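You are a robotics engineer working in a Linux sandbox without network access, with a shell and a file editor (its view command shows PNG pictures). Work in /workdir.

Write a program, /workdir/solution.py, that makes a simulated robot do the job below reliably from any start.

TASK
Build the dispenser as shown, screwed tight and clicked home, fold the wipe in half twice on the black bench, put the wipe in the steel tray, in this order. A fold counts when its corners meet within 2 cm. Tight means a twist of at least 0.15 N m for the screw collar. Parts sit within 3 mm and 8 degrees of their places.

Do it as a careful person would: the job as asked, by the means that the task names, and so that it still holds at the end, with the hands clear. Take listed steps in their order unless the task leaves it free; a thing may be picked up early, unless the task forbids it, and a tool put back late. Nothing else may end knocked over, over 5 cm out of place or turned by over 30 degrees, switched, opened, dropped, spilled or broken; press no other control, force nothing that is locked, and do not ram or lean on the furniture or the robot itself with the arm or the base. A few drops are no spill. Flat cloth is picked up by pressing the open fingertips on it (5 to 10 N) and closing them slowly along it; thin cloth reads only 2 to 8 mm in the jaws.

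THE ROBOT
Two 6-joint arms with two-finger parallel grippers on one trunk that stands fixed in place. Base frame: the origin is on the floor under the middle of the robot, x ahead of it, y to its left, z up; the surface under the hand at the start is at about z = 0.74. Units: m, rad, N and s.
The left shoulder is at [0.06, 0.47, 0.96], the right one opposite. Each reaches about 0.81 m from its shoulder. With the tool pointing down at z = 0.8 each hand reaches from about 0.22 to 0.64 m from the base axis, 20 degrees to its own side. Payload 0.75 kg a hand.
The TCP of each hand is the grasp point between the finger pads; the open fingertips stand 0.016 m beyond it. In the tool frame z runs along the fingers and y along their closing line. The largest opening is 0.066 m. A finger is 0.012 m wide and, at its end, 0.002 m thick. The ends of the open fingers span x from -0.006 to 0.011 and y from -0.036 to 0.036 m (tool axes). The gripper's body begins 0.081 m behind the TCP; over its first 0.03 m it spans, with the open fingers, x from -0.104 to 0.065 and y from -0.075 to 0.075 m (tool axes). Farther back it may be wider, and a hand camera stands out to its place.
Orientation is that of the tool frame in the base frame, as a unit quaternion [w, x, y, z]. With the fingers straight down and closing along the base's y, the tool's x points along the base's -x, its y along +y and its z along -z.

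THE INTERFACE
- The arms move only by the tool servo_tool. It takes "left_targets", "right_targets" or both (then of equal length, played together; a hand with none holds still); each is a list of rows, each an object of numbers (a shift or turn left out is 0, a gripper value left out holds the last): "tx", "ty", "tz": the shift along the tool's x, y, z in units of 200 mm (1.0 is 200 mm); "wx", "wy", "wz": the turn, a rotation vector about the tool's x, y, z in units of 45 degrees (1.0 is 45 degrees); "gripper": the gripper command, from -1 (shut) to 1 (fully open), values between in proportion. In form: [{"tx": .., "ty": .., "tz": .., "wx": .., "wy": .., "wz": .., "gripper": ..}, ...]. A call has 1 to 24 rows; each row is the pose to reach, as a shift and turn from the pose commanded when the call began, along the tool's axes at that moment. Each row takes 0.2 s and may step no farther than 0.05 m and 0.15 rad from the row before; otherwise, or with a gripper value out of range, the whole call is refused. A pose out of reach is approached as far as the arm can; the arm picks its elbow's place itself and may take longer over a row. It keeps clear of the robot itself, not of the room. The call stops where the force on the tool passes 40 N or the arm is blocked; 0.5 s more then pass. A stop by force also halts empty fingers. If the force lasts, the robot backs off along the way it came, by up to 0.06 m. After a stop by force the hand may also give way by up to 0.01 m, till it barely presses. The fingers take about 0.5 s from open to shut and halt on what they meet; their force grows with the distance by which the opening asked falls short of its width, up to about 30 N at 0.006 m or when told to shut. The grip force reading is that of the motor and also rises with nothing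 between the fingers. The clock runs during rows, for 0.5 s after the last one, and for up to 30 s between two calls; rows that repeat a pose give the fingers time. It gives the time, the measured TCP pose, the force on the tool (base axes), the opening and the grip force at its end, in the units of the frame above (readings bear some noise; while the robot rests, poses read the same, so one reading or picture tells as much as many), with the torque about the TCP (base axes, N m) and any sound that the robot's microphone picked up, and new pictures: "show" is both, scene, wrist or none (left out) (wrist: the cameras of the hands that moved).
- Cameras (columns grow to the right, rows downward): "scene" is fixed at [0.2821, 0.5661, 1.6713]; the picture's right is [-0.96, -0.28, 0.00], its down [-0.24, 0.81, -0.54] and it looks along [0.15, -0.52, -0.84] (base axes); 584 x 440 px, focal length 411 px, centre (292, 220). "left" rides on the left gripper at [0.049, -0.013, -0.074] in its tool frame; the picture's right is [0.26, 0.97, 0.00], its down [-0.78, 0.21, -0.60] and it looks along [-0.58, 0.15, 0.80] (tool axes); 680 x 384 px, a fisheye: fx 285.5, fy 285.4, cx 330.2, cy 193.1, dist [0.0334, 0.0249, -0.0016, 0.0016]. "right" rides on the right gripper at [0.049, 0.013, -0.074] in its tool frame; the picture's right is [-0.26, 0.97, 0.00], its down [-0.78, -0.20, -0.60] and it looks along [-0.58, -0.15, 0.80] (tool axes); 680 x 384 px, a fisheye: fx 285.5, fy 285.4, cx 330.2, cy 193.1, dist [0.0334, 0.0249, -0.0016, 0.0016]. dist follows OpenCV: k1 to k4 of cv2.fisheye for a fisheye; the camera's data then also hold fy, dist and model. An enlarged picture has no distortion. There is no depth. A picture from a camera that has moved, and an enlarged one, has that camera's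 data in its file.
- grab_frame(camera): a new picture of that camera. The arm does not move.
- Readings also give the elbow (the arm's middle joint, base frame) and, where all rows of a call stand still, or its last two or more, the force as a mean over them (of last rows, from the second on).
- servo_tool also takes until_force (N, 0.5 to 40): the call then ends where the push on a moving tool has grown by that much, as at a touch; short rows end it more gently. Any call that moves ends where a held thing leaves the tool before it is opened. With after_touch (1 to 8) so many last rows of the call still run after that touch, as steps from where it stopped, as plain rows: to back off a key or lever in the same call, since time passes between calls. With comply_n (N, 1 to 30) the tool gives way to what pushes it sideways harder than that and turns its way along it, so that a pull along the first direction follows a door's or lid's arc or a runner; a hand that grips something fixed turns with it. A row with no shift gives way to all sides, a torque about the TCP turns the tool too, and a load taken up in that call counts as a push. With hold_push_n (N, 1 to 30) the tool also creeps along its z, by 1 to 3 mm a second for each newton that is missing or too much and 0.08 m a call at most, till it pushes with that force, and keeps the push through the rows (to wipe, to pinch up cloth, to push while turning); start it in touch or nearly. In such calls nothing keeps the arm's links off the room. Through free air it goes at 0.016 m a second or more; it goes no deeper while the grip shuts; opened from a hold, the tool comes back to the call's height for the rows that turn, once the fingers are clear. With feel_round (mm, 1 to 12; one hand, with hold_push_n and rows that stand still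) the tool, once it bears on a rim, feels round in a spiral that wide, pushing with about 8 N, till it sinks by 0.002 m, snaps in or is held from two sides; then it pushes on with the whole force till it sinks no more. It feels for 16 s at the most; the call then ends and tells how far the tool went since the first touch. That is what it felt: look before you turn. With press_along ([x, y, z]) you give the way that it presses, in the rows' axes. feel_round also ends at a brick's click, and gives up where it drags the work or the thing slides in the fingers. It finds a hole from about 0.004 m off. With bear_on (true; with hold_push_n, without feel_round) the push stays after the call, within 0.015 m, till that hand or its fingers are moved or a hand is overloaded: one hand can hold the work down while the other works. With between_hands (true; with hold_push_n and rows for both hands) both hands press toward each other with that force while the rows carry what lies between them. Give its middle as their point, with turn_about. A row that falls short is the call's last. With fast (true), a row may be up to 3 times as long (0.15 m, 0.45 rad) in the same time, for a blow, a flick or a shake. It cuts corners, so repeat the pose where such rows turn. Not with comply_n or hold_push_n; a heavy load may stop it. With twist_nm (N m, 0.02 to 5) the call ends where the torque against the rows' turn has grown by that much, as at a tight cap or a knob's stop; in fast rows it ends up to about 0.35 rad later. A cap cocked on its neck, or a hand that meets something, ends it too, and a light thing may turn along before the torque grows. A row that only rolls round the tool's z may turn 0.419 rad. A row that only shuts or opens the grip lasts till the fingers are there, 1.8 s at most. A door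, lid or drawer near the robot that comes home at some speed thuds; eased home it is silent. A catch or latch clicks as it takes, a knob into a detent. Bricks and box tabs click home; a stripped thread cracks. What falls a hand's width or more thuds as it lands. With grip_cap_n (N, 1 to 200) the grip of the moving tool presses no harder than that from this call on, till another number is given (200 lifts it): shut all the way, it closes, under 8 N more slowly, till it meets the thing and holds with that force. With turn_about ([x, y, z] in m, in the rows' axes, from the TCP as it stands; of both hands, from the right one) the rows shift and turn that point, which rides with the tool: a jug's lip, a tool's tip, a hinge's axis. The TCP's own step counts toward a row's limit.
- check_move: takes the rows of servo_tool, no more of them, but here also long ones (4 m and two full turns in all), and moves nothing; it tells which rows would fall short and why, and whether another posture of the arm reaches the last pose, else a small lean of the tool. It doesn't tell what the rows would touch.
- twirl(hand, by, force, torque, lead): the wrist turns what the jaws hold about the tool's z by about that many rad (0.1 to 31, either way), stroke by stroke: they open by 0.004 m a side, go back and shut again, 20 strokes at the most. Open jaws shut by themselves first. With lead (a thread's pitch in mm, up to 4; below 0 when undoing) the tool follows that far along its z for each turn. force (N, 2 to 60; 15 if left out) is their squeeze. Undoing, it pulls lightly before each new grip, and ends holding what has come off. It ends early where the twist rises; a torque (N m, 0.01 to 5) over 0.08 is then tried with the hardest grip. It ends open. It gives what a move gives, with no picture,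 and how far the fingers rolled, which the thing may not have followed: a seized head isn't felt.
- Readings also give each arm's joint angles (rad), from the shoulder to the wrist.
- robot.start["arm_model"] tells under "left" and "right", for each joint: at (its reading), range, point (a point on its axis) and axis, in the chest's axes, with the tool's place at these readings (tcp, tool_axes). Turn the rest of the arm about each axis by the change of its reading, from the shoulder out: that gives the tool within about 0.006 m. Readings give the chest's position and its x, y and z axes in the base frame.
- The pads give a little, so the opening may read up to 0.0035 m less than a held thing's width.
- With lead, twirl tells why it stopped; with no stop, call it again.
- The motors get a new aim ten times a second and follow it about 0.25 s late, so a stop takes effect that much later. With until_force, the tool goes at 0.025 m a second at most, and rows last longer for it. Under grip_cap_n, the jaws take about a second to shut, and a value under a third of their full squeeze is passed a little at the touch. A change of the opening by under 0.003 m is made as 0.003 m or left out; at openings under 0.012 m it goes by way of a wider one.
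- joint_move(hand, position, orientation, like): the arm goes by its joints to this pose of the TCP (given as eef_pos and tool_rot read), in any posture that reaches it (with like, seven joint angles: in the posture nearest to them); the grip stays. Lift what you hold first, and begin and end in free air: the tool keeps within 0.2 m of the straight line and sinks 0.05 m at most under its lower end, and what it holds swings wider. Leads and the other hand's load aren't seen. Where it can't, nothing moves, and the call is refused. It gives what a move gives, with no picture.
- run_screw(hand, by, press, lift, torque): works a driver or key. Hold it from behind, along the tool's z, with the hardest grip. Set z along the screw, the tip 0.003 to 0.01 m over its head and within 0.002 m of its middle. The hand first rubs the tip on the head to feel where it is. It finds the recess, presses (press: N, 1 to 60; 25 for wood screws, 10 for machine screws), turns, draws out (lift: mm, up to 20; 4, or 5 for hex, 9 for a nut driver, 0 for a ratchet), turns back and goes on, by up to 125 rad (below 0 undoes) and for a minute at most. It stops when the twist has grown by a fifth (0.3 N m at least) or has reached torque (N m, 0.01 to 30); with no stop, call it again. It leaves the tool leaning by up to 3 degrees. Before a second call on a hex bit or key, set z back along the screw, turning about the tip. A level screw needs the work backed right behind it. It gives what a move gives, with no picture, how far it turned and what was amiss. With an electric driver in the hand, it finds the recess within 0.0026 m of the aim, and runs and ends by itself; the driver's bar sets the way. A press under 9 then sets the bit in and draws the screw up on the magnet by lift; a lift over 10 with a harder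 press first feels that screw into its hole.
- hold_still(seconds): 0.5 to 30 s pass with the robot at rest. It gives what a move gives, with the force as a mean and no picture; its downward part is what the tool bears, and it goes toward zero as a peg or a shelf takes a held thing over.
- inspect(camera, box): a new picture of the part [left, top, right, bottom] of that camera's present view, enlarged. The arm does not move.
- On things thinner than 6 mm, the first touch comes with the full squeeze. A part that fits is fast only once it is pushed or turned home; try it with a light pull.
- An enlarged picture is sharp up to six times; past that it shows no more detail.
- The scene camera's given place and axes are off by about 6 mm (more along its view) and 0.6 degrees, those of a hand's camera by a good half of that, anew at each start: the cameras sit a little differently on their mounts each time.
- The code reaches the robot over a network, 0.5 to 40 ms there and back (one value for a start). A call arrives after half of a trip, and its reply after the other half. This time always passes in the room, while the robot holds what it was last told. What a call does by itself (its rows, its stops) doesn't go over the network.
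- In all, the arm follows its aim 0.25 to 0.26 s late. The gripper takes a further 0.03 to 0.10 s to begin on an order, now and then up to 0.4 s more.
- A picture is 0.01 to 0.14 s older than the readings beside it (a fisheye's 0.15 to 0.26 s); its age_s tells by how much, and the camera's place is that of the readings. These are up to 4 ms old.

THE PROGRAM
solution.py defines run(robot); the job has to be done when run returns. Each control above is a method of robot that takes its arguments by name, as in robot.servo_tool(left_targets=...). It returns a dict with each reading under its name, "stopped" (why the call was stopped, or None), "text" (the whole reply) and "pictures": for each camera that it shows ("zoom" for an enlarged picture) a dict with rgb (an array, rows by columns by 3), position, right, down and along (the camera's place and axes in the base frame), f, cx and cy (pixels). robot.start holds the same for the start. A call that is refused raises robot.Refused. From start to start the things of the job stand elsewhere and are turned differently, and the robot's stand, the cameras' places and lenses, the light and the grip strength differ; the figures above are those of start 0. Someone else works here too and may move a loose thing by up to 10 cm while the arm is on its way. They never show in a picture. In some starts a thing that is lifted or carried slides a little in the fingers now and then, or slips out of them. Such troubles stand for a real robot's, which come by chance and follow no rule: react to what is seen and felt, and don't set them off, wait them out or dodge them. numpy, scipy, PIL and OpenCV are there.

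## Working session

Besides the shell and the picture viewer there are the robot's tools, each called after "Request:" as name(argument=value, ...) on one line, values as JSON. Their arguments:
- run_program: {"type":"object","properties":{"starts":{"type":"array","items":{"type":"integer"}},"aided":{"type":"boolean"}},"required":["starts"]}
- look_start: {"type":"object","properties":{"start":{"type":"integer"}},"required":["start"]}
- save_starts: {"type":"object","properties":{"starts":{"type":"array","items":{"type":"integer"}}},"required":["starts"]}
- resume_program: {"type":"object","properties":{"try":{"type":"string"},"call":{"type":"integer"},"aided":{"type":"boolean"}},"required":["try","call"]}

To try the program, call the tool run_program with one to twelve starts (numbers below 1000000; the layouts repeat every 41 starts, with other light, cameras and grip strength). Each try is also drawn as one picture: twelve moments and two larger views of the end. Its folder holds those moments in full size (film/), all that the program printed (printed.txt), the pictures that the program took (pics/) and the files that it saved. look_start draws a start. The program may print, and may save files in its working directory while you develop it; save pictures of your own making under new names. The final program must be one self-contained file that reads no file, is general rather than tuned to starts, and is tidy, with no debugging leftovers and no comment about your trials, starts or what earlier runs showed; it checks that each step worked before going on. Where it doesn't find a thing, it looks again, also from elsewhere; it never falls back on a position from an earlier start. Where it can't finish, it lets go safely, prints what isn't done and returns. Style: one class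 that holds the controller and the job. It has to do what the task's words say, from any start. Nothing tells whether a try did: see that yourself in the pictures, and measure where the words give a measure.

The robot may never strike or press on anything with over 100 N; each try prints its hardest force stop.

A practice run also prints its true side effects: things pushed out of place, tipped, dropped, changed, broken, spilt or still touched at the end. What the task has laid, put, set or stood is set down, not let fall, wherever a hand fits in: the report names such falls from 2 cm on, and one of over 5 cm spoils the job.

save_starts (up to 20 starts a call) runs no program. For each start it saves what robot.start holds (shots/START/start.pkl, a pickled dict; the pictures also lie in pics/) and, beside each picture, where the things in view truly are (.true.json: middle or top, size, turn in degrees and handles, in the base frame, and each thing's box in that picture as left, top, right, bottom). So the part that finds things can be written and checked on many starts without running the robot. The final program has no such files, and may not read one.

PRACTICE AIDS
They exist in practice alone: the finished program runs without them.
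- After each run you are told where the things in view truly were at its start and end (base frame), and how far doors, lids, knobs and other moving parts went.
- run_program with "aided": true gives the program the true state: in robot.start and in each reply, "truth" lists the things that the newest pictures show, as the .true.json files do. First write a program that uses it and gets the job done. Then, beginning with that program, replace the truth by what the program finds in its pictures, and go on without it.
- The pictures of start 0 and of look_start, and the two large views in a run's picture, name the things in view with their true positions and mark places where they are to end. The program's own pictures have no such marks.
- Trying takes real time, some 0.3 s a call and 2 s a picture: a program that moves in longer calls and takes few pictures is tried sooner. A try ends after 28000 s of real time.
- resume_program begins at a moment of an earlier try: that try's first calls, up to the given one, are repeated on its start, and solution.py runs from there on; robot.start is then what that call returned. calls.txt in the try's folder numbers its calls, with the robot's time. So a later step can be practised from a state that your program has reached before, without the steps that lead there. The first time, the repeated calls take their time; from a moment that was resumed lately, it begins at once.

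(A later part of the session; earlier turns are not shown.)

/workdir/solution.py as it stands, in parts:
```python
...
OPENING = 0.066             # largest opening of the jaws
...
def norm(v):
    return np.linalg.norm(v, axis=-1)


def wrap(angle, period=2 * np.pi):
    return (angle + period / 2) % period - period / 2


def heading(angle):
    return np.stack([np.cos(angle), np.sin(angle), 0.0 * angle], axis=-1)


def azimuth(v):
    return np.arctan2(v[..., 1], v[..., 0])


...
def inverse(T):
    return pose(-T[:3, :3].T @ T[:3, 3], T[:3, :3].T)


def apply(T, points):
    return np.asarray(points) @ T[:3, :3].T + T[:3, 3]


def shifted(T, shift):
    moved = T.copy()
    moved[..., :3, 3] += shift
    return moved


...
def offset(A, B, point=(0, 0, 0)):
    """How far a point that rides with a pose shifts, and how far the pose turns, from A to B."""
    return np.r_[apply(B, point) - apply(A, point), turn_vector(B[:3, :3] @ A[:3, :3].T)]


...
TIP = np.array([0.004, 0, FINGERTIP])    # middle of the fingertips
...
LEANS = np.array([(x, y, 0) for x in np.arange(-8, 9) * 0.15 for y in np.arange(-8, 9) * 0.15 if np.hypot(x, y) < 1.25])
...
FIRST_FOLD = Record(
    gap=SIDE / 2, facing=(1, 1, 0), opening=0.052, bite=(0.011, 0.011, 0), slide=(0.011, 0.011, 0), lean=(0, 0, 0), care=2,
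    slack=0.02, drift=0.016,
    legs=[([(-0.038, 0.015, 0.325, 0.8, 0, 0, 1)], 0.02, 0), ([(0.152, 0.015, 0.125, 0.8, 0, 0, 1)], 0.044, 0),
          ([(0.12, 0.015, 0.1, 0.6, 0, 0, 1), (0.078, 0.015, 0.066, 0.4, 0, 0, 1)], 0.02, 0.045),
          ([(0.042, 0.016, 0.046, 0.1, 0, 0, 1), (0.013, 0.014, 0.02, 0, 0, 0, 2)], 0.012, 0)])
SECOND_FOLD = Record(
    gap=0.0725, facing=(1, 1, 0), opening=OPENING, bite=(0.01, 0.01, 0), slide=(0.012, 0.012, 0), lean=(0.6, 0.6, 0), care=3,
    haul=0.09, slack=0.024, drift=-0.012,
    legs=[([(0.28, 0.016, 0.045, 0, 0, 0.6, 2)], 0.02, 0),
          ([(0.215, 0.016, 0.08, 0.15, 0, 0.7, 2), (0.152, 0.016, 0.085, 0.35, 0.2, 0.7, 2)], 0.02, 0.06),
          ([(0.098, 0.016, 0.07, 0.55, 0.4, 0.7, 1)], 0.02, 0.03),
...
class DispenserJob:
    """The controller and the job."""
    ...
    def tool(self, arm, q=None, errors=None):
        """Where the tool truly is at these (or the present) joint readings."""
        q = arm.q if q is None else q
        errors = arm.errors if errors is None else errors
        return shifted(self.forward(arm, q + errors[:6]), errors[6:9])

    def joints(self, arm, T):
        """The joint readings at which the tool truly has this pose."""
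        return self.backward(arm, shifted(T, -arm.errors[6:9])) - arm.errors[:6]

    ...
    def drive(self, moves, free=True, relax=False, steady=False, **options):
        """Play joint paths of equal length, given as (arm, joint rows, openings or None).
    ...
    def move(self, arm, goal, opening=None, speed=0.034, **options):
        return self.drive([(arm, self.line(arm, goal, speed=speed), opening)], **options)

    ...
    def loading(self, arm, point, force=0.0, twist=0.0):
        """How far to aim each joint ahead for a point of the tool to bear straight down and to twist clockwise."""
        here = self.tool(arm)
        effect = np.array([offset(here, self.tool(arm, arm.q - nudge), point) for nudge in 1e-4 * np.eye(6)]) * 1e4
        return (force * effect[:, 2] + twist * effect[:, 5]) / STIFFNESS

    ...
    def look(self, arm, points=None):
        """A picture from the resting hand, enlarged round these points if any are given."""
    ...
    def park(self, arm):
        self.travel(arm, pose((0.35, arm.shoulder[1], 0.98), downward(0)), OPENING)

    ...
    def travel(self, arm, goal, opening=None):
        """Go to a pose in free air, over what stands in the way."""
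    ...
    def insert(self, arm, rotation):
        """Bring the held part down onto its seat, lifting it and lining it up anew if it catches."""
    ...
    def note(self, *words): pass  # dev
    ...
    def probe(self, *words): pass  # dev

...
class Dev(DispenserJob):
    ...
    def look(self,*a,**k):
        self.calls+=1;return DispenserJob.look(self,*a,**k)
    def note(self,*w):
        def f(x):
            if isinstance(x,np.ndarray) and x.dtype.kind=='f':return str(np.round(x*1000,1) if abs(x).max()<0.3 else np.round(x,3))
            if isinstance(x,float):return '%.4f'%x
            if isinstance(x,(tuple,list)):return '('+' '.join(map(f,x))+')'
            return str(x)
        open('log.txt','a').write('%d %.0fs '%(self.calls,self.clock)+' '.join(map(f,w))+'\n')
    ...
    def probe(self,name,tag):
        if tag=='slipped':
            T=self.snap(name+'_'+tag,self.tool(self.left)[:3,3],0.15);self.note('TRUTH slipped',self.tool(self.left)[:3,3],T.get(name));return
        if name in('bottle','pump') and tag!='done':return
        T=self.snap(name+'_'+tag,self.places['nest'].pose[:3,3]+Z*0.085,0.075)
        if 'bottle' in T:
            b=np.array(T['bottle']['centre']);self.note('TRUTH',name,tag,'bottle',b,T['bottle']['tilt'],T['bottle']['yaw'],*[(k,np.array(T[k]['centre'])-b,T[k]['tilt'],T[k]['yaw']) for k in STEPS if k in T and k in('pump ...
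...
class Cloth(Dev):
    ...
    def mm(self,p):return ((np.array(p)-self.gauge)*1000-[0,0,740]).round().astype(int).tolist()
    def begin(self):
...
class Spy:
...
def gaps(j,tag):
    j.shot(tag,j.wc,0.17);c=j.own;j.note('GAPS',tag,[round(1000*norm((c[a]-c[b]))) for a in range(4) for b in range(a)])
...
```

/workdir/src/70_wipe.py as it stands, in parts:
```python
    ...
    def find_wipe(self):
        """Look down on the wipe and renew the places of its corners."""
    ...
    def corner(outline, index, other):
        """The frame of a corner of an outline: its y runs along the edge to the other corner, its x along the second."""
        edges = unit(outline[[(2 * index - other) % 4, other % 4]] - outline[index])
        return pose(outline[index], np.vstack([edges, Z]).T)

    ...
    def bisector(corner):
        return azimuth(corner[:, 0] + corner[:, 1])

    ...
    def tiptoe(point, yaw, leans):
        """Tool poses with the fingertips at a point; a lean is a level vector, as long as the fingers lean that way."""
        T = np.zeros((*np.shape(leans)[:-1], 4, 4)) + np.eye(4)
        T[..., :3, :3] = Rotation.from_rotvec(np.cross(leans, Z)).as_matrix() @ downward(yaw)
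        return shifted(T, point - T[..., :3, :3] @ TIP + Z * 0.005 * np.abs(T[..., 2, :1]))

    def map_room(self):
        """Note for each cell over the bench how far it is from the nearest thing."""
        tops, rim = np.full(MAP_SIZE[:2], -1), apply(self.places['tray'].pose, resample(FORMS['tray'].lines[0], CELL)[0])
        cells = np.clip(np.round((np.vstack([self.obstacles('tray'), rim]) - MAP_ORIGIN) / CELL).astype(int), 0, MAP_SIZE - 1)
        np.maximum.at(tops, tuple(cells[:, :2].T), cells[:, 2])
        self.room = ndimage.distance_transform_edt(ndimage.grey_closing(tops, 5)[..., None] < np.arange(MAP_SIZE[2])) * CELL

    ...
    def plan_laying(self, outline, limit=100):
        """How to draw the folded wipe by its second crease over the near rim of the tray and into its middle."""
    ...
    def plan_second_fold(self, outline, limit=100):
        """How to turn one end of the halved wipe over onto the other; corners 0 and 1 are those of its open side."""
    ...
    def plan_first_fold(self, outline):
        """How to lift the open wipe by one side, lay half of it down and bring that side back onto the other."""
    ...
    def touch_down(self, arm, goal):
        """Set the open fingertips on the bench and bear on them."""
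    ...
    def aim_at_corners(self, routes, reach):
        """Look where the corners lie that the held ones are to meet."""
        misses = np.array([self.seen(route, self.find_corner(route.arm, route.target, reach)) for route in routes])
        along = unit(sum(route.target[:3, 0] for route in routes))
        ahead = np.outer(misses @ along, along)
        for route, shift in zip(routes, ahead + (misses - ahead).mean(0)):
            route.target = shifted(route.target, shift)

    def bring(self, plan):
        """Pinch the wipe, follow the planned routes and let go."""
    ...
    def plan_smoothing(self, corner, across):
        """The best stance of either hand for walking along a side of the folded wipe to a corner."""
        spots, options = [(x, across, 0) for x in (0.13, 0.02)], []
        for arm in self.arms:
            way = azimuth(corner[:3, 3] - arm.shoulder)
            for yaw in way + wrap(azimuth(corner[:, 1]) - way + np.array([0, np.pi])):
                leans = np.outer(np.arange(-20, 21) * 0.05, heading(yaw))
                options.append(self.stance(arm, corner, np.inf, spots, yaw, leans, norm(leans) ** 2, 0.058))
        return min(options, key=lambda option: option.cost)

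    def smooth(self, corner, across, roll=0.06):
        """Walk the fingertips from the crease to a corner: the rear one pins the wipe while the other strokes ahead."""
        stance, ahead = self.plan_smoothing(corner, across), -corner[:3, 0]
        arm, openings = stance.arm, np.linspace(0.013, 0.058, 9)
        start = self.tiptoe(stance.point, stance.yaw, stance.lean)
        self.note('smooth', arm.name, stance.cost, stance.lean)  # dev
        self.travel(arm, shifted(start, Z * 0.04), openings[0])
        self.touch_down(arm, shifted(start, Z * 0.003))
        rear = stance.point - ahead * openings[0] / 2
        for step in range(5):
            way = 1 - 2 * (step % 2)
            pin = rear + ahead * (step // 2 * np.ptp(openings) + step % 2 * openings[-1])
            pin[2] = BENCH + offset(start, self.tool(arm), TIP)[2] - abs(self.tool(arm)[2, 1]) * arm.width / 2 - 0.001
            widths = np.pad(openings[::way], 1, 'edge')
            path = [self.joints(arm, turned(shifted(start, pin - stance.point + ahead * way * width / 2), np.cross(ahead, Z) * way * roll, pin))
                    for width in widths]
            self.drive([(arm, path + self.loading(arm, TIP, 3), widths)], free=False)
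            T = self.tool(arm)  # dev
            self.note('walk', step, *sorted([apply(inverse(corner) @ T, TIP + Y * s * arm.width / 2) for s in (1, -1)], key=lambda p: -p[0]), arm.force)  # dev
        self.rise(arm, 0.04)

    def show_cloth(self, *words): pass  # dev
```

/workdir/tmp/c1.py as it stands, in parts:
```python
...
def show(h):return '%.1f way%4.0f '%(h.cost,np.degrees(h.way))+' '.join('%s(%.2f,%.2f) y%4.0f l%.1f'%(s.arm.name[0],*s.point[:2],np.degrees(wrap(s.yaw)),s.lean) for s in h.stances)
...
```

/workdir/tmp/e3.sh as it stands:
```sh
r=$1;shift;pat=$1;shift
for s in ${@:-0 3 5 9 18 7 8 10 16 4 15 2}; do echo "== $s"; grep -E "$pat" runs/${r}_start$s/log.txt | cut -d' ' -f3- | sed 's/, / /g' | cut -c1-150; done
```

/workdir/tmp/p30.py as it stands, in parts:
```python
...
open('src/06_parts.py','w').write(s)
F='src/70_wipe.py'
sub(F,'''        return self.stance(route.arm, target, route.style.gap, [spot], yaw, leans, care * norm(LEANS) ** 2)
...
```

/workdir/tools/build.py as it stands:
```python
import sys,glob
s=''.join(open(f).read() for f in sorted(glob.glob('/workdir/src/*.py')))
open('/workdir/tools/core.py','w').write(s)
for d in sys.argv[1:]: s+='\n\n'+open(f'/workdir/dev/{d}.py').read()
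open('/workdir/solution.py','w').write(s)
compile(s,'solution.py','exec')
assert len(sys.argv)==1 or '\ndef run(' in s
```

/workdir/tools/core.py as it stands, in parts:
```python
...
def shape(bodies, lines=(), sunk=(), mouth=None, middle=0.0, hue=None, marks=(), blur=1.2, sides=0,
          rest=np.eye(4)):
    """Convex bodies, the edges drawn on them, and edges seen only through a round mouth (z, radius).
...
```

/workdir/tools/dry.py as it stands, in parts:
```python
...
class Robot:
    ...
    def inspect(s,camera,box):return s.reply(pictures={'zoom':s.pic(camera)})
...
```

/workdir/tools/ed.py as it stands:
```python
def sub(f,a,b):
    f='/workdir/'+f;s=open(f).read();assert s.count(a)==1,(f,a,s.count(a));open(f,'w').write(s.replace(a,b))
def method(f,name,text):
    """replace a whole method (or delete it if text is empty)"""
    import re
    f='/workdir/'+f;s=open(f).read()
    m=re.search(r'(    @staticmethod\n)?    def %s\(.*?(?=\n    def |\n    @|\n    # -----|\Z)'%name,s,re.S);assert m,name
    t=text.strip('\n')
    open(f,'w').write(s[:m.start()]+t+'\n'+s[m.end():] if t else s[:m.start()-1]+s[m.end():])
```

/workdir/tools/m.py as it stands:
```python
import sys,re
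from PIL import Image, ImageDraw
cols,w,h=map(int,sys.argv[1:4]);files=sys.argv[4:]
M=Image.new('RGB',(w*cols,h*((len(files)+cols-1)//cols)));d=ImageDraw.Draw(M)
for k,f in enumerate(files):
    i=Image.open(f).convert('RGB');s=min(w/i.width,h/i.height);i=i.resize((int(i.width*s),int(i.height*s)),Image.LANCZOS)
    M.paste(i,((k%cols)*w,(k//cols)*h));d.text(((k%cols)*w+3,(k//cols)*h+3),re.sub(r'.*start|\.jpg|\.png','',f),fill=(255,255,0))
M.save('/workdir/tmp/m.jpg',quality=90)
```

View /workdir/tmp/m.jpg

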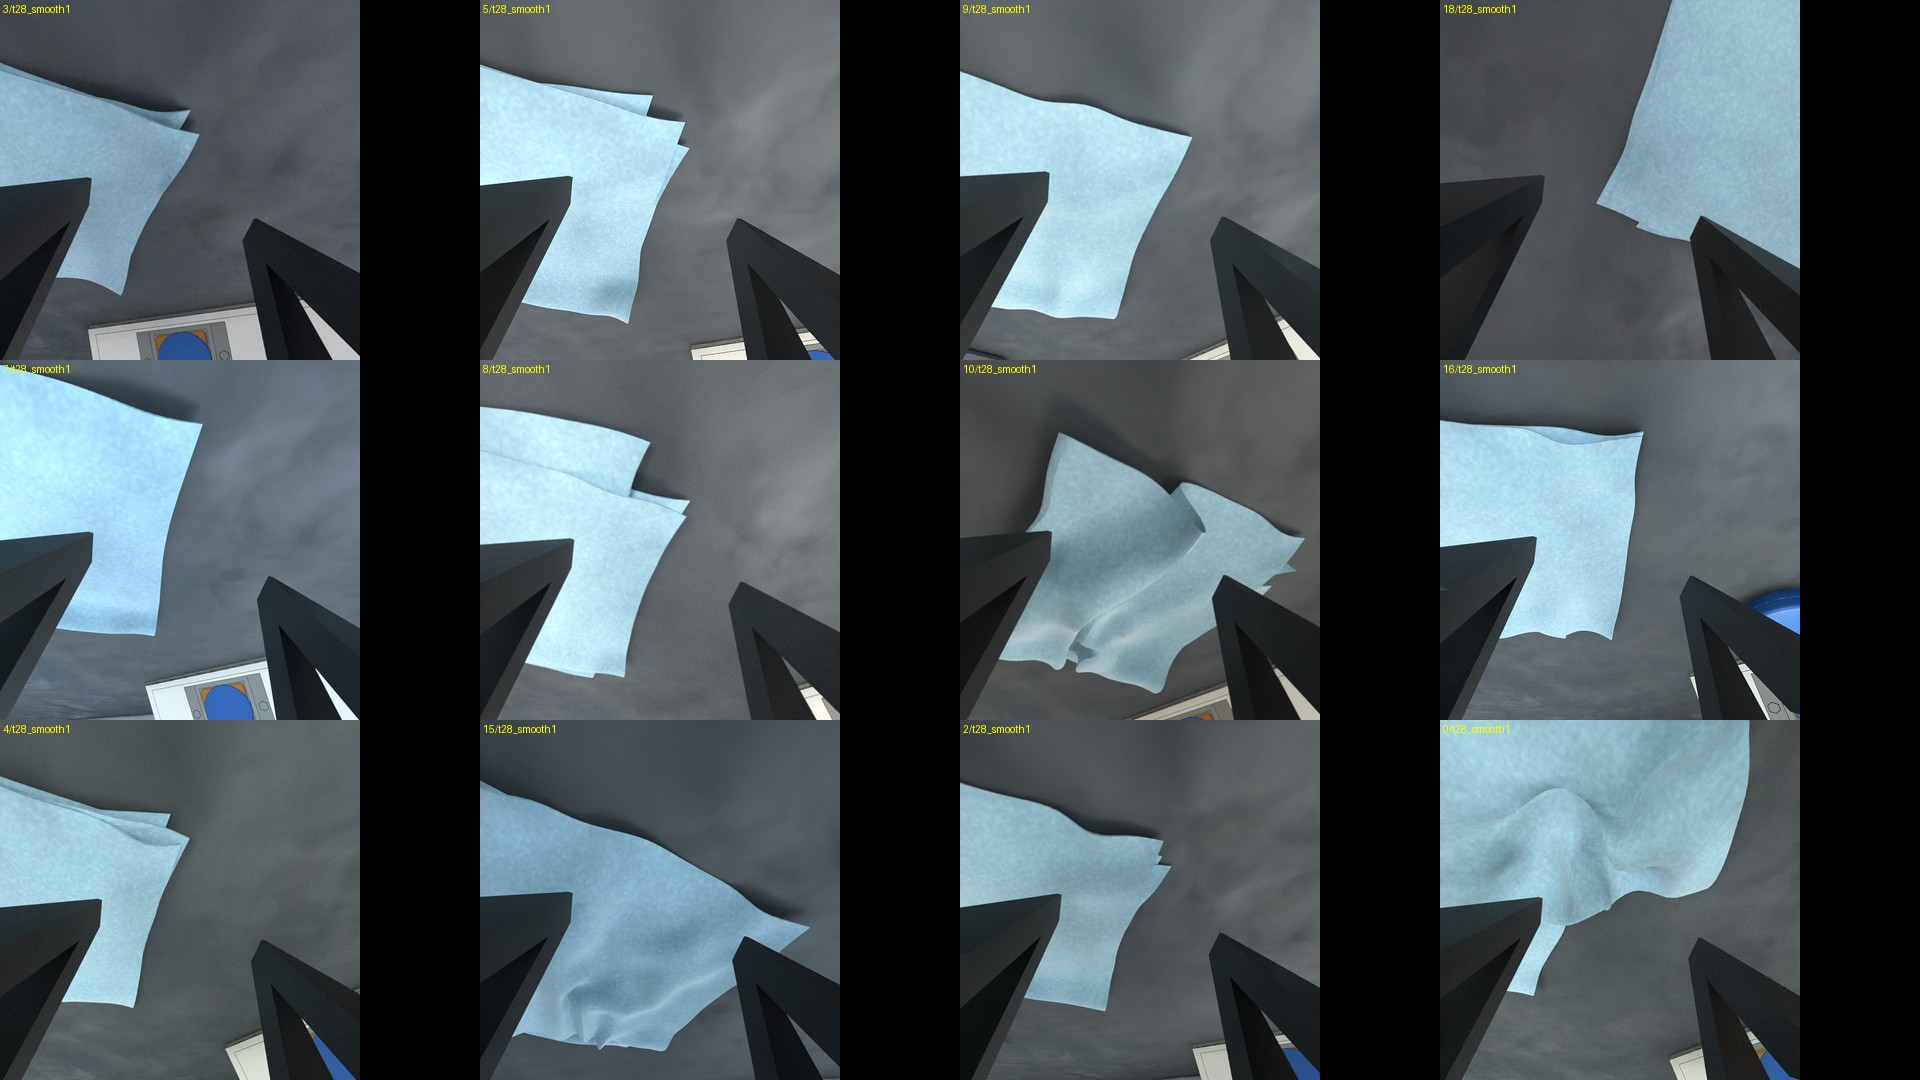

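```bash
cd /workdir && python - <<'EOF'
import cv2,numpy as np
ims=[]
for s,(u,v) in {3:(170,130),5:(180,125),18:(190,210),4:(160,115),2:(180,135),8:(180,130),16:(170,90),9:(200,150)}.items():
    im=cv2.imread(f'runs/030_start{s}/t28_smooth1.jpg');k=im.shape[0]/360
    u,v=int(u*k),int(v*k);h=int(55*k);ims.append(cv2.resize(im[v-h:v+h,u-h:u+h],(440,440),interpolation=cv2.INTER_CUBIC))
print(im.shape)
cv2.imwrite('tmp/m.jpg',np.vstack([np.hstack(ims[:4]),np.hstack(ims[4:])]))
EOF
bash tmp/e3.sh 030 "smooth (left|right)|walk [04]|OUTLINE" 10 15 | head -40; sed -n 1,75p src/30_vision.py
```

```text
(680, 680, 3)
== 10
OUTLINE ((547 145 0) (281 6 0) (342 -123 0) (623 26 0))
OUTLINE ((456 109 0) (584 22 0) (471 -103 0) (354 4 0))
smooth left 1.2251 [ 0.444 -0.403 -0.   ]
walk 0 [144.7  25.8   8.3] [86.7 25.7 14.1] [  6.7 -12.9   2.3]
walk 4 [55.2 25.2  7.7] [-2.5 24.8 14. ] [-0.9 -3.   4.2]
smooth left 0.0834 [ 185.2 -168.    -0. ]
walk 0 [142.8  24.1   4. ] [85.  24.4 10.1] [  7.1 -12.5  -1.3]
walk 4 [50.3 24.   5. ] [-7.5 24.2 11.8] [ 5.9 -9.   1.4]
OUTLINE ((524 157 0) (622 35 0) (495 -51 0) (418 86 0))
smooth right 0.2484 [0. 0. 0.]
walk 0 [140.8  33.8   6.3] [83.2 33.3 12.5] [-6.9 -3.1  5.9]
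walk 4 [52.  26.7  5.3] [-5.8 26.1 11.6] [-6.4 -5.   6.8]
smooth right 0.3352 [-98.5 -17.1  -0. ]
walk 0 [136.6  14.6   2.6] [78.5 15.1  9. ] [-2.7 -3.1  3.8]
walk 4 [48.7 22.6  2.8] [-8.9 23.2  9. ] [-5.1 -5.4  6.1]
== 15
OUTLINE ((521 124 0) (297 -77 0) (397 -192 0) (629 24 0))
OUTLINE ((438 87 0) (569 0 0) (472 -124 0) (337 -27 0))
smooth left 1.4866 [ 0.487 -0.35   0.   ]
walk 0 [144.3  27.6   7.3] [86.4 27.7 10. ] [  6.5 -14.5   1.3]
walk 4 [53.2 27.1  7.2] [-4.4 26.9 10.2] [  6.7 -11.4   0.7]
smooth left 0.1428 [ 202.9 -146.    -0. ]
walk 0 [145.6  22.2   2.7] [87.7 22.9  5.5] [  5.1 -14.7   0.8]
walk 4 [52.5 24.9  4.2] [-5.1 25.6  7.4] [ 7.4 -9.5  1.2]
OUTLINE ((481 121 0) (590 -5 0) (488 -94 0) (368 15 0))
smooth right 0.2277 [ 0. -0. -0.]
walk 0 [139.2  24.2   6. ] [81.  24.   9.2] [-8.7 -2.7  2.7]
walk 4 [48.8 22.7  7.7] [-8.8 22.3 11.2] [-8.  -4.6  7. ]
smooth right 0.2942 [ 0. -0. -0.]
walk 0 [137.4  31.2   7.6] [79.9 31.3 11.1] [-4.2 -1.7  7.6]
walk 4 [48.4 28.3  8.2] [-9.2 28.5 11.9] [-5.1 -5.6  5.8]

    # ------------------------------------------------------------------ cameras

    def make_view(self, arm, picture):
        """A hand camera's picture with the readings that belong to it."""
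        q = self.backward(arm, self.given_pose(picture) @ inverse(arm.mount))
        return Record(arm=arm, q=q, width=arm.width, rgb=picture['rgb'] * arm.balance, dist=picture.get('dist'),
                      focal=np.array([picture['f'], picture.get('fy', picture['f'])]),
                      centre=np.array([picture['cx'], picture['cy']]) - 0.5, pose=self.camera(arm, q))

    def look(self, arm, points=None):
        """A picture from the resting hand, enlarged round these points if any are given."""
        if not arm.rested:
            self.call('hold_still', seconds=0.5)
            arm.rested = True
        if points is None:
            return self.make_view(arm, self.robot.grab_frame(camera=arm.name)['pictures'][arm.name])
        whole = self.imagine(arm, self.tool(arm))
        limit = np.array(whole.rgb.shape[1::-1])
        pixels = np.clip(self.project(whole, points), 0, limit)
        half = np.clip(np.ptp(pixels, axis=0).max() / 2 + 18, 56, limit[1] / 2)
        middle = np.clip((pixels.min(0) + pixels.max(0)) / 2, half, limit - half)
        reply = self.robot.inspect(camera=arm.name, box=np.r_[middle - half, middle + half].round().tolist())
        return self.make_view(arm, reply['pictures']['zoom'])

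    def imagine(self, arm, T):
        """The geometry of the view that the hand would have at this pose."""
        q = self.joints(arm, T)
        return Record(**{**vars(arm.lens), 'q': q, 'width': arm.width, 'pose': self.camera(arm, q)})

    @staticmethod
    def white_balance(rgb):
        """Gains that take the colour cast out of a picture of mostly grey things."""
        pixels = rgb[(rgb.min(2) > 35) & (rgb.max(2) < 160)].astype(np.float32)
        return 1 / np.median(pixels / pixels.mean(1, keepdims=True), axis=0)

    def camera(self, arm, q=None, errors=None):
        """Where the hand's camera truly is."""
        errors = arm.errors if errors is None else errors
        return self.tool(arm, q, errors) @ turned(shifted(arm.mount, errors[9:12]), errors[12:15])

    @staticmethod
    def project(view, points):
        p = apply(inverse(view.pose), points)
        if view.dist is None:
            return p[..., :2] / np.maximum(p[..., 2:], 1e-6) * view.focal + view.centre
        angle = np.arctan2(norm(p[..., :2]), p[..., 2])
        bent = angle * np.polyval([*view.dist[::-1], 1.0], angle ** 2)
        return unit(p[..., :2]) * bent[..., None] * view.focal + view.centre

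    @staticmethod
    def rays(view, pixels):
        """Directions (base axes) in which these pixels look."""
        p = (np.asarray(pixels, float) - view.centre) / view.focal
        if view.dist is None:
            angle = np.arctan(norm(p))
        else:
            table = np.linspace(0, 1.5, 600)
            angle = np.interp(norm(p), table * np.polyval([*view.dist[::-1], 1.0], table ** 2), table)
        local = np.concatenate([unit(p) * np.sin(angle)[..., None], np.cos(angle)[..., None]], axis=-1)
        return local @ view.pose[:3, :3].T

    def on_plane(self, view, pixels, height):
        rays, eye = self.rays(view, pixels), view.pose[:3, 3]
        return eye + rays * ((height - eye[2]) / np.minimum(rays[..., 2:], -0.02))

    def in_sight(self, view, points, margin=3):
        """Which points lie in the picture and not behind the hand's own fingers."""
        pixels = self.project(view, points)
        rows, columns = view.rgb.shape[:2]
        seen = np.all((pixels > margin) & (pixels < np.array([columns, rows]) - 1 - margin), axis=-1)
        seen &= unit(points - view.pose[:3, 3]) @ view.pose[:3, 2] > np.cos(1.08)
        to_tool = inverse(self.tool(view.arm, view.q))
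        local, eye = apply(to_tool, points), apply(to_tool, view.pose[:3, 3])
        for side in (1, -1):
```

View /workdir/tmp/m.jpg

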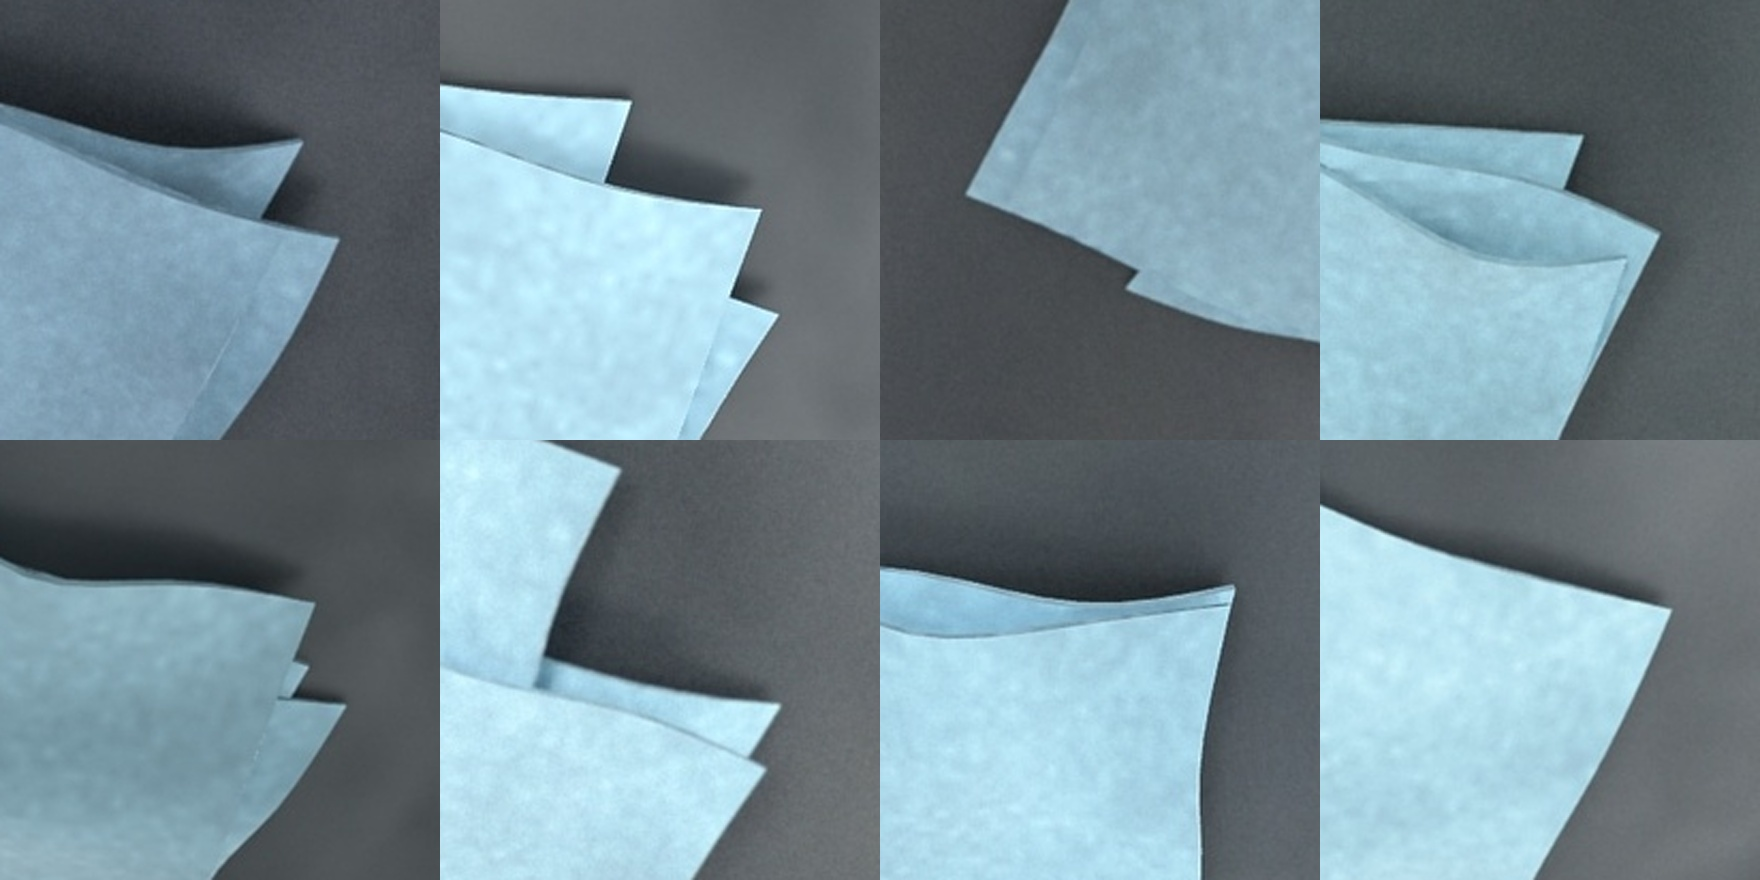

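```bash
cd /workdir; bash tmp/e3.sh 030 "AT 2 (down|laid) l" | sed 's/corners//;s/AT 2 //' | paste -sd' ' | sed 's/== /\n== /g'; python tools/m.py 4 480 360 $(for s in 5 9 8 10 15 2; do ls runs/030_start$s/t25_laid.jpg runs/030_start$s/t27_fold2.jpg; done)
```

```text
== 0 down l tip (33 20 25)  (-17 18 3) (65 33 4) (30 30 10) (1 8 1) w 2.2 laid l tip (12 -4 56)  (-22 40 1) (59 48 4) (35 51 16) (0 17 1) w 24.1 
== 3 down l tip (29 13 23)  (0 -6 4) (29 11 29) (31 10 34) (0 1 1) w 1.8 laid l tip (13 0 63)  (1 -7 4) (6 6 28) (11 7 25) (0 1 1) w 23.8 
== 5 down l tip (28 15 21)  (10 -5 2) (27 15 24) (32 13 28) (9 3 1) w 1.6 laid l tip (13 -5 55)  (10 -6 2) (-10 9 6) (2 1 18) (9 3 1) w 23.6 
== 9 down l tip (28 16 23)  (-14 7 3) (25 16 25) (33 11 32) (-23 14 1) w 1.5 laid l tip (12 -4 57)  (-14 8 2) (-14 22 29) (-17 18 35) (-23 15 1) w 23.6 
== 18 down l tip (29 17 25)  (-14 3 14) (39 7 35) (35 10 36) (-13 8 1) w 2.3 laid l tip (13 -7 59)  (-23 21 10) (-44 26 13) (43 45 30) (-20 28 1) w 24.1 
== 7 down l tip (28 14 24)  (1 5 4) (27 15 24) (31 10 31) (-6 5 1) w 2.3 laid l tip (9 -5 61)  (1 6 1) (2 12 24) (7 2 24) (-7 8 1) w 24.3 
== 8 down l tip (29 13 22)  (-13 -1 7) (17 -7 28) (35 6 35) (-2 5 1) w 1.5 laid l tip (14 -6 61)  (-12 -3 3) (18 -16 22) (10 8 39) (-1 4 1) w 23.6 
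== 10 down l tip (31 13 20)  (8 -7 16) (30 14 20) (33 8 29) (-1 -1 1) w 1.9 laid l tip (15 -8 56)  (8 -9 15) (7 4 11) (17 0 16) (-1 -1 1) w 24.0 
== 16 down l tip (30 14 26)  (-6 -3 2) (34 14 25) (34 8 36) (4 0 1) w 2.4 laid l tip (16 -6 62)  (-7 -2 2) (23 6 35) (37 25 43) (4 0 1) w 24.1 
== 4 down l tip (27 14 23)  (-7 -5 5) (32 12 27) (28 5 35) (-5 2 1) w 2.0 laid l tip (7 -3 59)  (-7 -5 3) (1 5 33) (46 3 28) (-5 2 1) w 24.0 
== 15 down l tip (28 15 24)  (-3 7 3) (29 17 24) (30 10 35) (-7 4 1) w 2.2 laid l tip (10 1 59)  (-4 8 2) (-2 11 22) (4 0 24) (-8 6 1) w 24.2 
== 2 down l tip (29 15 21)  (-6 6 1) (28 13 22) (37 12 27) (-2 3 1) w 2.3 laid l tip (16 -3 56)  (-6 12 1) (7 10 10) (7 9 23) (-2 8 1) w 24.3
```

View /workdir/tmp/m.jpg

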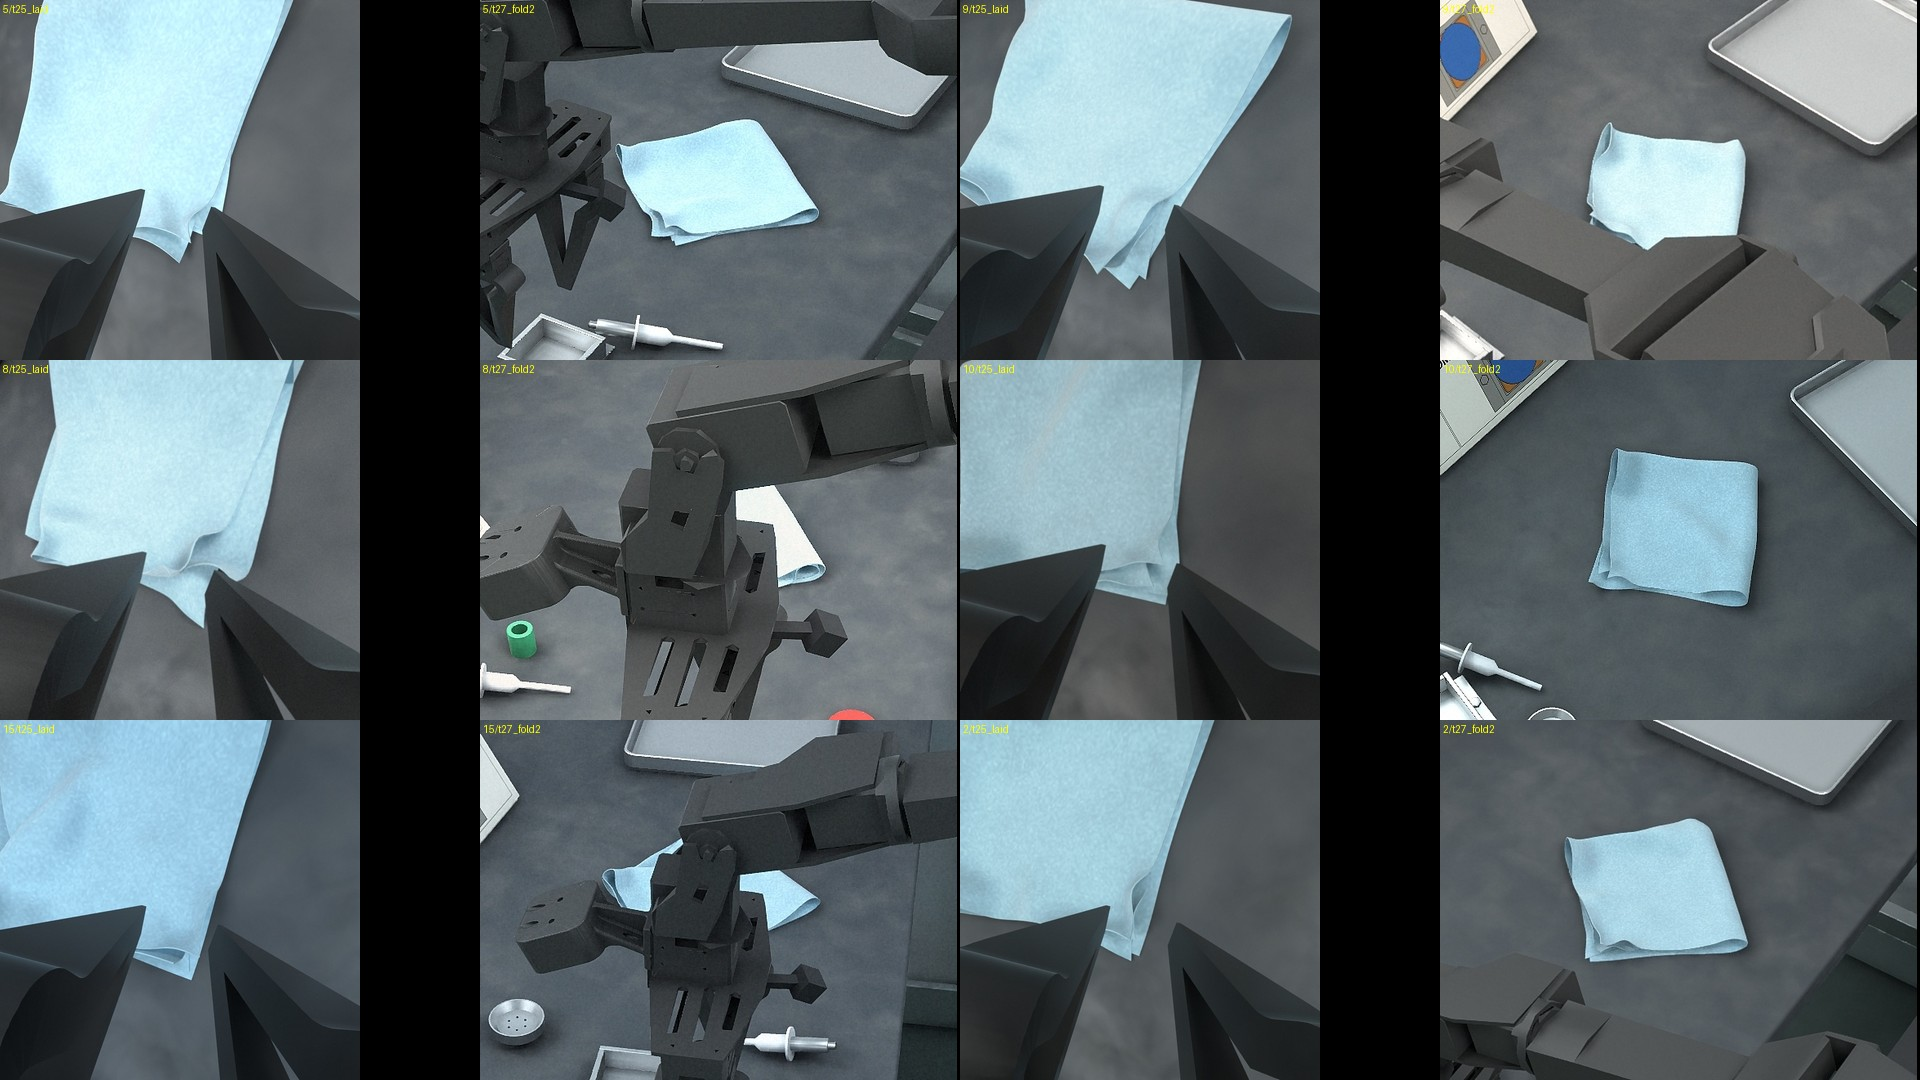

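```bash
cd /workdir && cat > tmp/p31.py <<'EOF'
import sys,re;sys.path.insert(0,'tools')
from ed import *
F='src/70_wipe.py'
sub(F,"for x in (0.13, 0.02)]","for x in (0.09, 0.02)]")
sub(F,"for step in range(5):","for step in range(3):")
sub(F,"np.linspace(0.013, 0.058, 9)","np.linspace(0.013, 0.063, 10)")
sub(F,"    def show_cloth(self","""    def peering(self, corner, arms):
        \"\"\"The best stance for looking at a corner from outside, where the edges of its layers show.\"\"\"
        options, inward = [], self.bisector(corner)
        for arm in arms:
            way = azimuth(corner[:3, 3] - arm.shoulder)
            for skew in (-0.5, 0, 0.5):
                costs = 4 * norm(LEANS - 0.3 * heading(inward)) ** 2 + 2 * skew ** 2
                options.append(self.stance(arm, corner, np.inf, [(-0.015, -0.015, 0.035)], way + wrap(inward + skew - way), LEANS, costs, OPENING))
        return min(options, key=lambda option: option.cost)

    def slide(self, arm, corner, yaw, start, end):
        \"\"\"Press a fingertip on the top layer and slide it from one spot of a corner's frame to another.\"\"\"
        stance = self.stance(arm, corner, np.inf, [start, end], yaw, LEANS, norm(LEANS) ** 2, 0)
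        goal = self.tiptoe(stance.point + Z * 0.002, stance.yaw, stance.lean)
        self.move(arm, shifted(goal, Z * 0.035), 0.001, speed=0.02)
        self.touch_down(arm, goal)
        self.probe('wipe', 'touch')  # dev
        here, way = self.tool(arm), corner[:3, :3] @ np.subtract(end, start)
        shares = np.r_[np.linspace(0, 1, int(norm(way) / 0.003) + 2)[1:], 1]
        path = [self.joints(arm, shifted(here, way * share - Z * 0.0005)) for share in shares]
        self.drive([(arm, path + self.loading(arm, TIP, 2), None)], free=False, steady=True)
        self.note('slid', arm.name, way @ corner[:3, :3], offset(here, self.tool(arm), TIP)[:3] @ corner[:3, :3], stance.cost)  # dev
        self.probe('wipe', 'slid')  # dev
        self.move(arm, shifted(self.tool(arm), Z * 0.02), speed=0.006, free=False, steady=True)

    def show_cloth(self""")
EOF
python tmp/p31.py
cat > dev/cloth13.py <<'EOF'
LIST=[0,3,5,9,18,7,8,10,16,4,15,2]
def fmt(P):return ' '.join('('+' '.join(str(int(round(v))) for v in p*1000)+')' for p in P)
def truth(j):
    j.robot.inspect(camera='scene',box=[0.,0.,584.,440.]);j.calls+=1
def layers(j,tag):
    P=apply(inverse(j.C),(j.own+j.gauge)[j.ids]);j.note('STACK',j.phase,tag,fmt(np.vstack([P[0],P[1:]-P[0]])),'max',round(1000*norm(P[:,None]-P).max()));return P
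base_probe=Cloth.probe
def probe2(j,name,tag,arms=()):
    if tag in('touch','slid'):truth(j);layers(j,tag)
    elif tag=='leg' and j.phase!=1 or tag=='held':pass
    else:base_probe(j,name,tag,arms)
Cloth.probe=probe2
def clear(j,arm):
    other=j.arms[arm is j.left]
    if norm(j.tool(other)[:3,3]-j.C[:3,3])<0.27:j.park(other)
def peer(j,tag):
    s=j.peering(j.C,j.arms);clear(j,s.arm);j.travel(s.arm,j.tiptoe(s.point,s.yaw,s.lean),OPENING)
    v=j.look(s.arm,apply(j.C,[(-0.02,-0.02,0),(0.06,-0.01,0),(-0.01,0.06,0),(0.04,0.04,0.01)]))
    cv2.imwrite('t%02d_peer.jpg'%j.n,(v.rgb/v.arm.balance).round().clip(0,255).astype(np.uint8)[...,::-1],[1,98])
    pickle.dump(dict(view={**vars(v),'arm':v.arm.name,'rgb':None},balance=v.arm.balance,tool=j.tool(v.arm),C=j.C,own=(j.own+j.gauge)[j.ids],phase=j.phase),open('t%02d.pkl'%j.n,'wb'));j.n+=1
    return s,layers(j,tag+' #%d c%.0f'%(j.n-1,s.cost))
def square_up(j,C,ids,want,tries):
    j.ids=ids;d=(j.own+j.gauge)[ids[0]]-C[:3,3];j.C=shifted(C,d*[1,1,0])
    for n in range(tries+1):
        s,P=peer(j,'peer');d=(P[0]+want-P[-1])*[1,1,0]
        if norm(d)<(0.003 if n==0 else 0.005) or n==tries or norm(d)>0.07:break
        a=P[-1]*[1,1,0]+[0.014,0.014,0];j.slide(s.arm,j.C,s.yaw,a,a+d)
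def aim(j,routes,reach):
    DispenserJob.aim_at_corners(j,routes,reach)
    if j.phase==2 and reach<0.04:routes[0].target=shifted(routes[0].target,routes[0].target[:3,0]*j.under)
Cloth.aim_at_corners=aim
def main(j,robot):
    L,R=j.arms;j.robot=Spy(robot,j);j.begin();k=LIST.index(j.layout);j.map_room();j.under=(0.02,0.008)[k%2];FIRST_FOLD.drift=0.01
    FIRST_FOLD.legs[-1][0][-1]=(0.022,0.014,0.02,0,0,0,2);SECOND_FOLD.legs[2][0][0]=(0.105,0.016,0.067,0.55,0.4,0.7,1)
    j.phase=1;p=j.plan_first_fold(j.wipe);j.note('PLAN',p.cost,j.mm(p.result))
    a,b=[int(np.argmin(norm(j.own-r.source[:3,3]))) for r in p.routes];order=[(2*a-b)%4,a,b,(2*b-a)%4]
    j.bring(p);j.wipe=p.result
    for r,ids in zip(p.routes,(order[:2],order[:1:-1])):square_up(j,r.target,ids,[0.003,0.004,0],2)
    j.phase=2;j.find_wipe();gaps(j,'fold1');j.note('OUTLINE',j.mm(j.wipe))
    p=j.plan_second_fold(j.wipe,1500);j.note('PLAN',p.cost)
    order=j.ids=order if min(norm(j.own[b]-r.source[:3,3]) for r in p.routes)<0.1 else order[::-1]
    j.bring(p);j.wipe=p.result;C=p.routes[0].target;j.C=C=shifted(C,((j.own+j.gauge)[order[0]]-C[:3,3])*[1,1,0]);layers(j,'laid')
    clear(j,j.plan_smoothing(C,0.02).arm);j.smooth(C,0.02,0.08);truth(j)
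    square_up(j,C,order,[0.004,0.002,0],3)
    j.phase=3;j.find_wipe();j.note('OUTLINE',j.mm(j.wipe))
    p=j.plan_laying(j.wipe,300);j.note('PLAN',p.cost);j.bring(p);j.wipe=p.result
    square_up(j,shifted(j.corner(j.wipe,0,1),Z*0.004),order,[0.004,0.002,0],3)
    j.park(R);gaps(j,'end')
EOF
export OMP_NUM_THREADS=1 OPENBLAS_NUM_THREADS=1; python tools/build.py cache util cloth_util spy cloth13 && sed 's/or norm(d)>0.07//' -i solution.py && python tools/dry.py 0; grep "STACK\|slid\|Trace\|Error" tmp/dry/log.txt | cut -c1-170 | tail -12;  python tools/build.py cache util cloth_util spy cloth13
```

```text
315 620s STACK 3 touch (0 0 -3) (-19 -303 0) (-321 -290 0) (-303 13 0) max 433
320 644s slid right [ 0.307 -0.011  0.   ] [ 0.311 -0.013 -0.   ] 215.8979
321 644s STACK 3 slid (0 0 -3) (-19 -303 0) (-321 -290 0) (-303 13 0) max 433
325 648s STACK 3 peer #34 c0 (0 0 -3) (-19 -303 0) (-321 -290 0) (-303 13 0) max 433
340 684s STACK 3 touch (0 0 -3) (-19 -303 0) (-321 -290 0) (-303 13 0) max 433
345 707s slid right [ 0.307 -0.011  0.   ] [ 0.311 -0.013 -0.   ] 215.8979
346 707s STACK 3 slid (0 0 -3) (-19 -303 0) (-321 -290 0) (-303 13 0) max 433
350 711s STACK 3 peer #35 c0 (0 0 -3) (-19 -303 0) (-321 -290 0) (-303 13 0) max 433
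365 747s STACK 3 touch (0 0 -3) (-19 -303 0) (-321 -290 0) (-303 13 0) max 433
370 770s slid right [ 0.307 -0.011  0.   ] [ 0.311 -0.013 -0.   ] 215.8979
371 770s STACK 3 slid (0 0 -3) (-19 -303 0) (-321 -290 0) (-303 13 0) max 433
375 775s STACK 3 peer #36 c0 (0 0 -3) (-19 -303 0) (-321 -290 0) (-303 13 0) max 433
```

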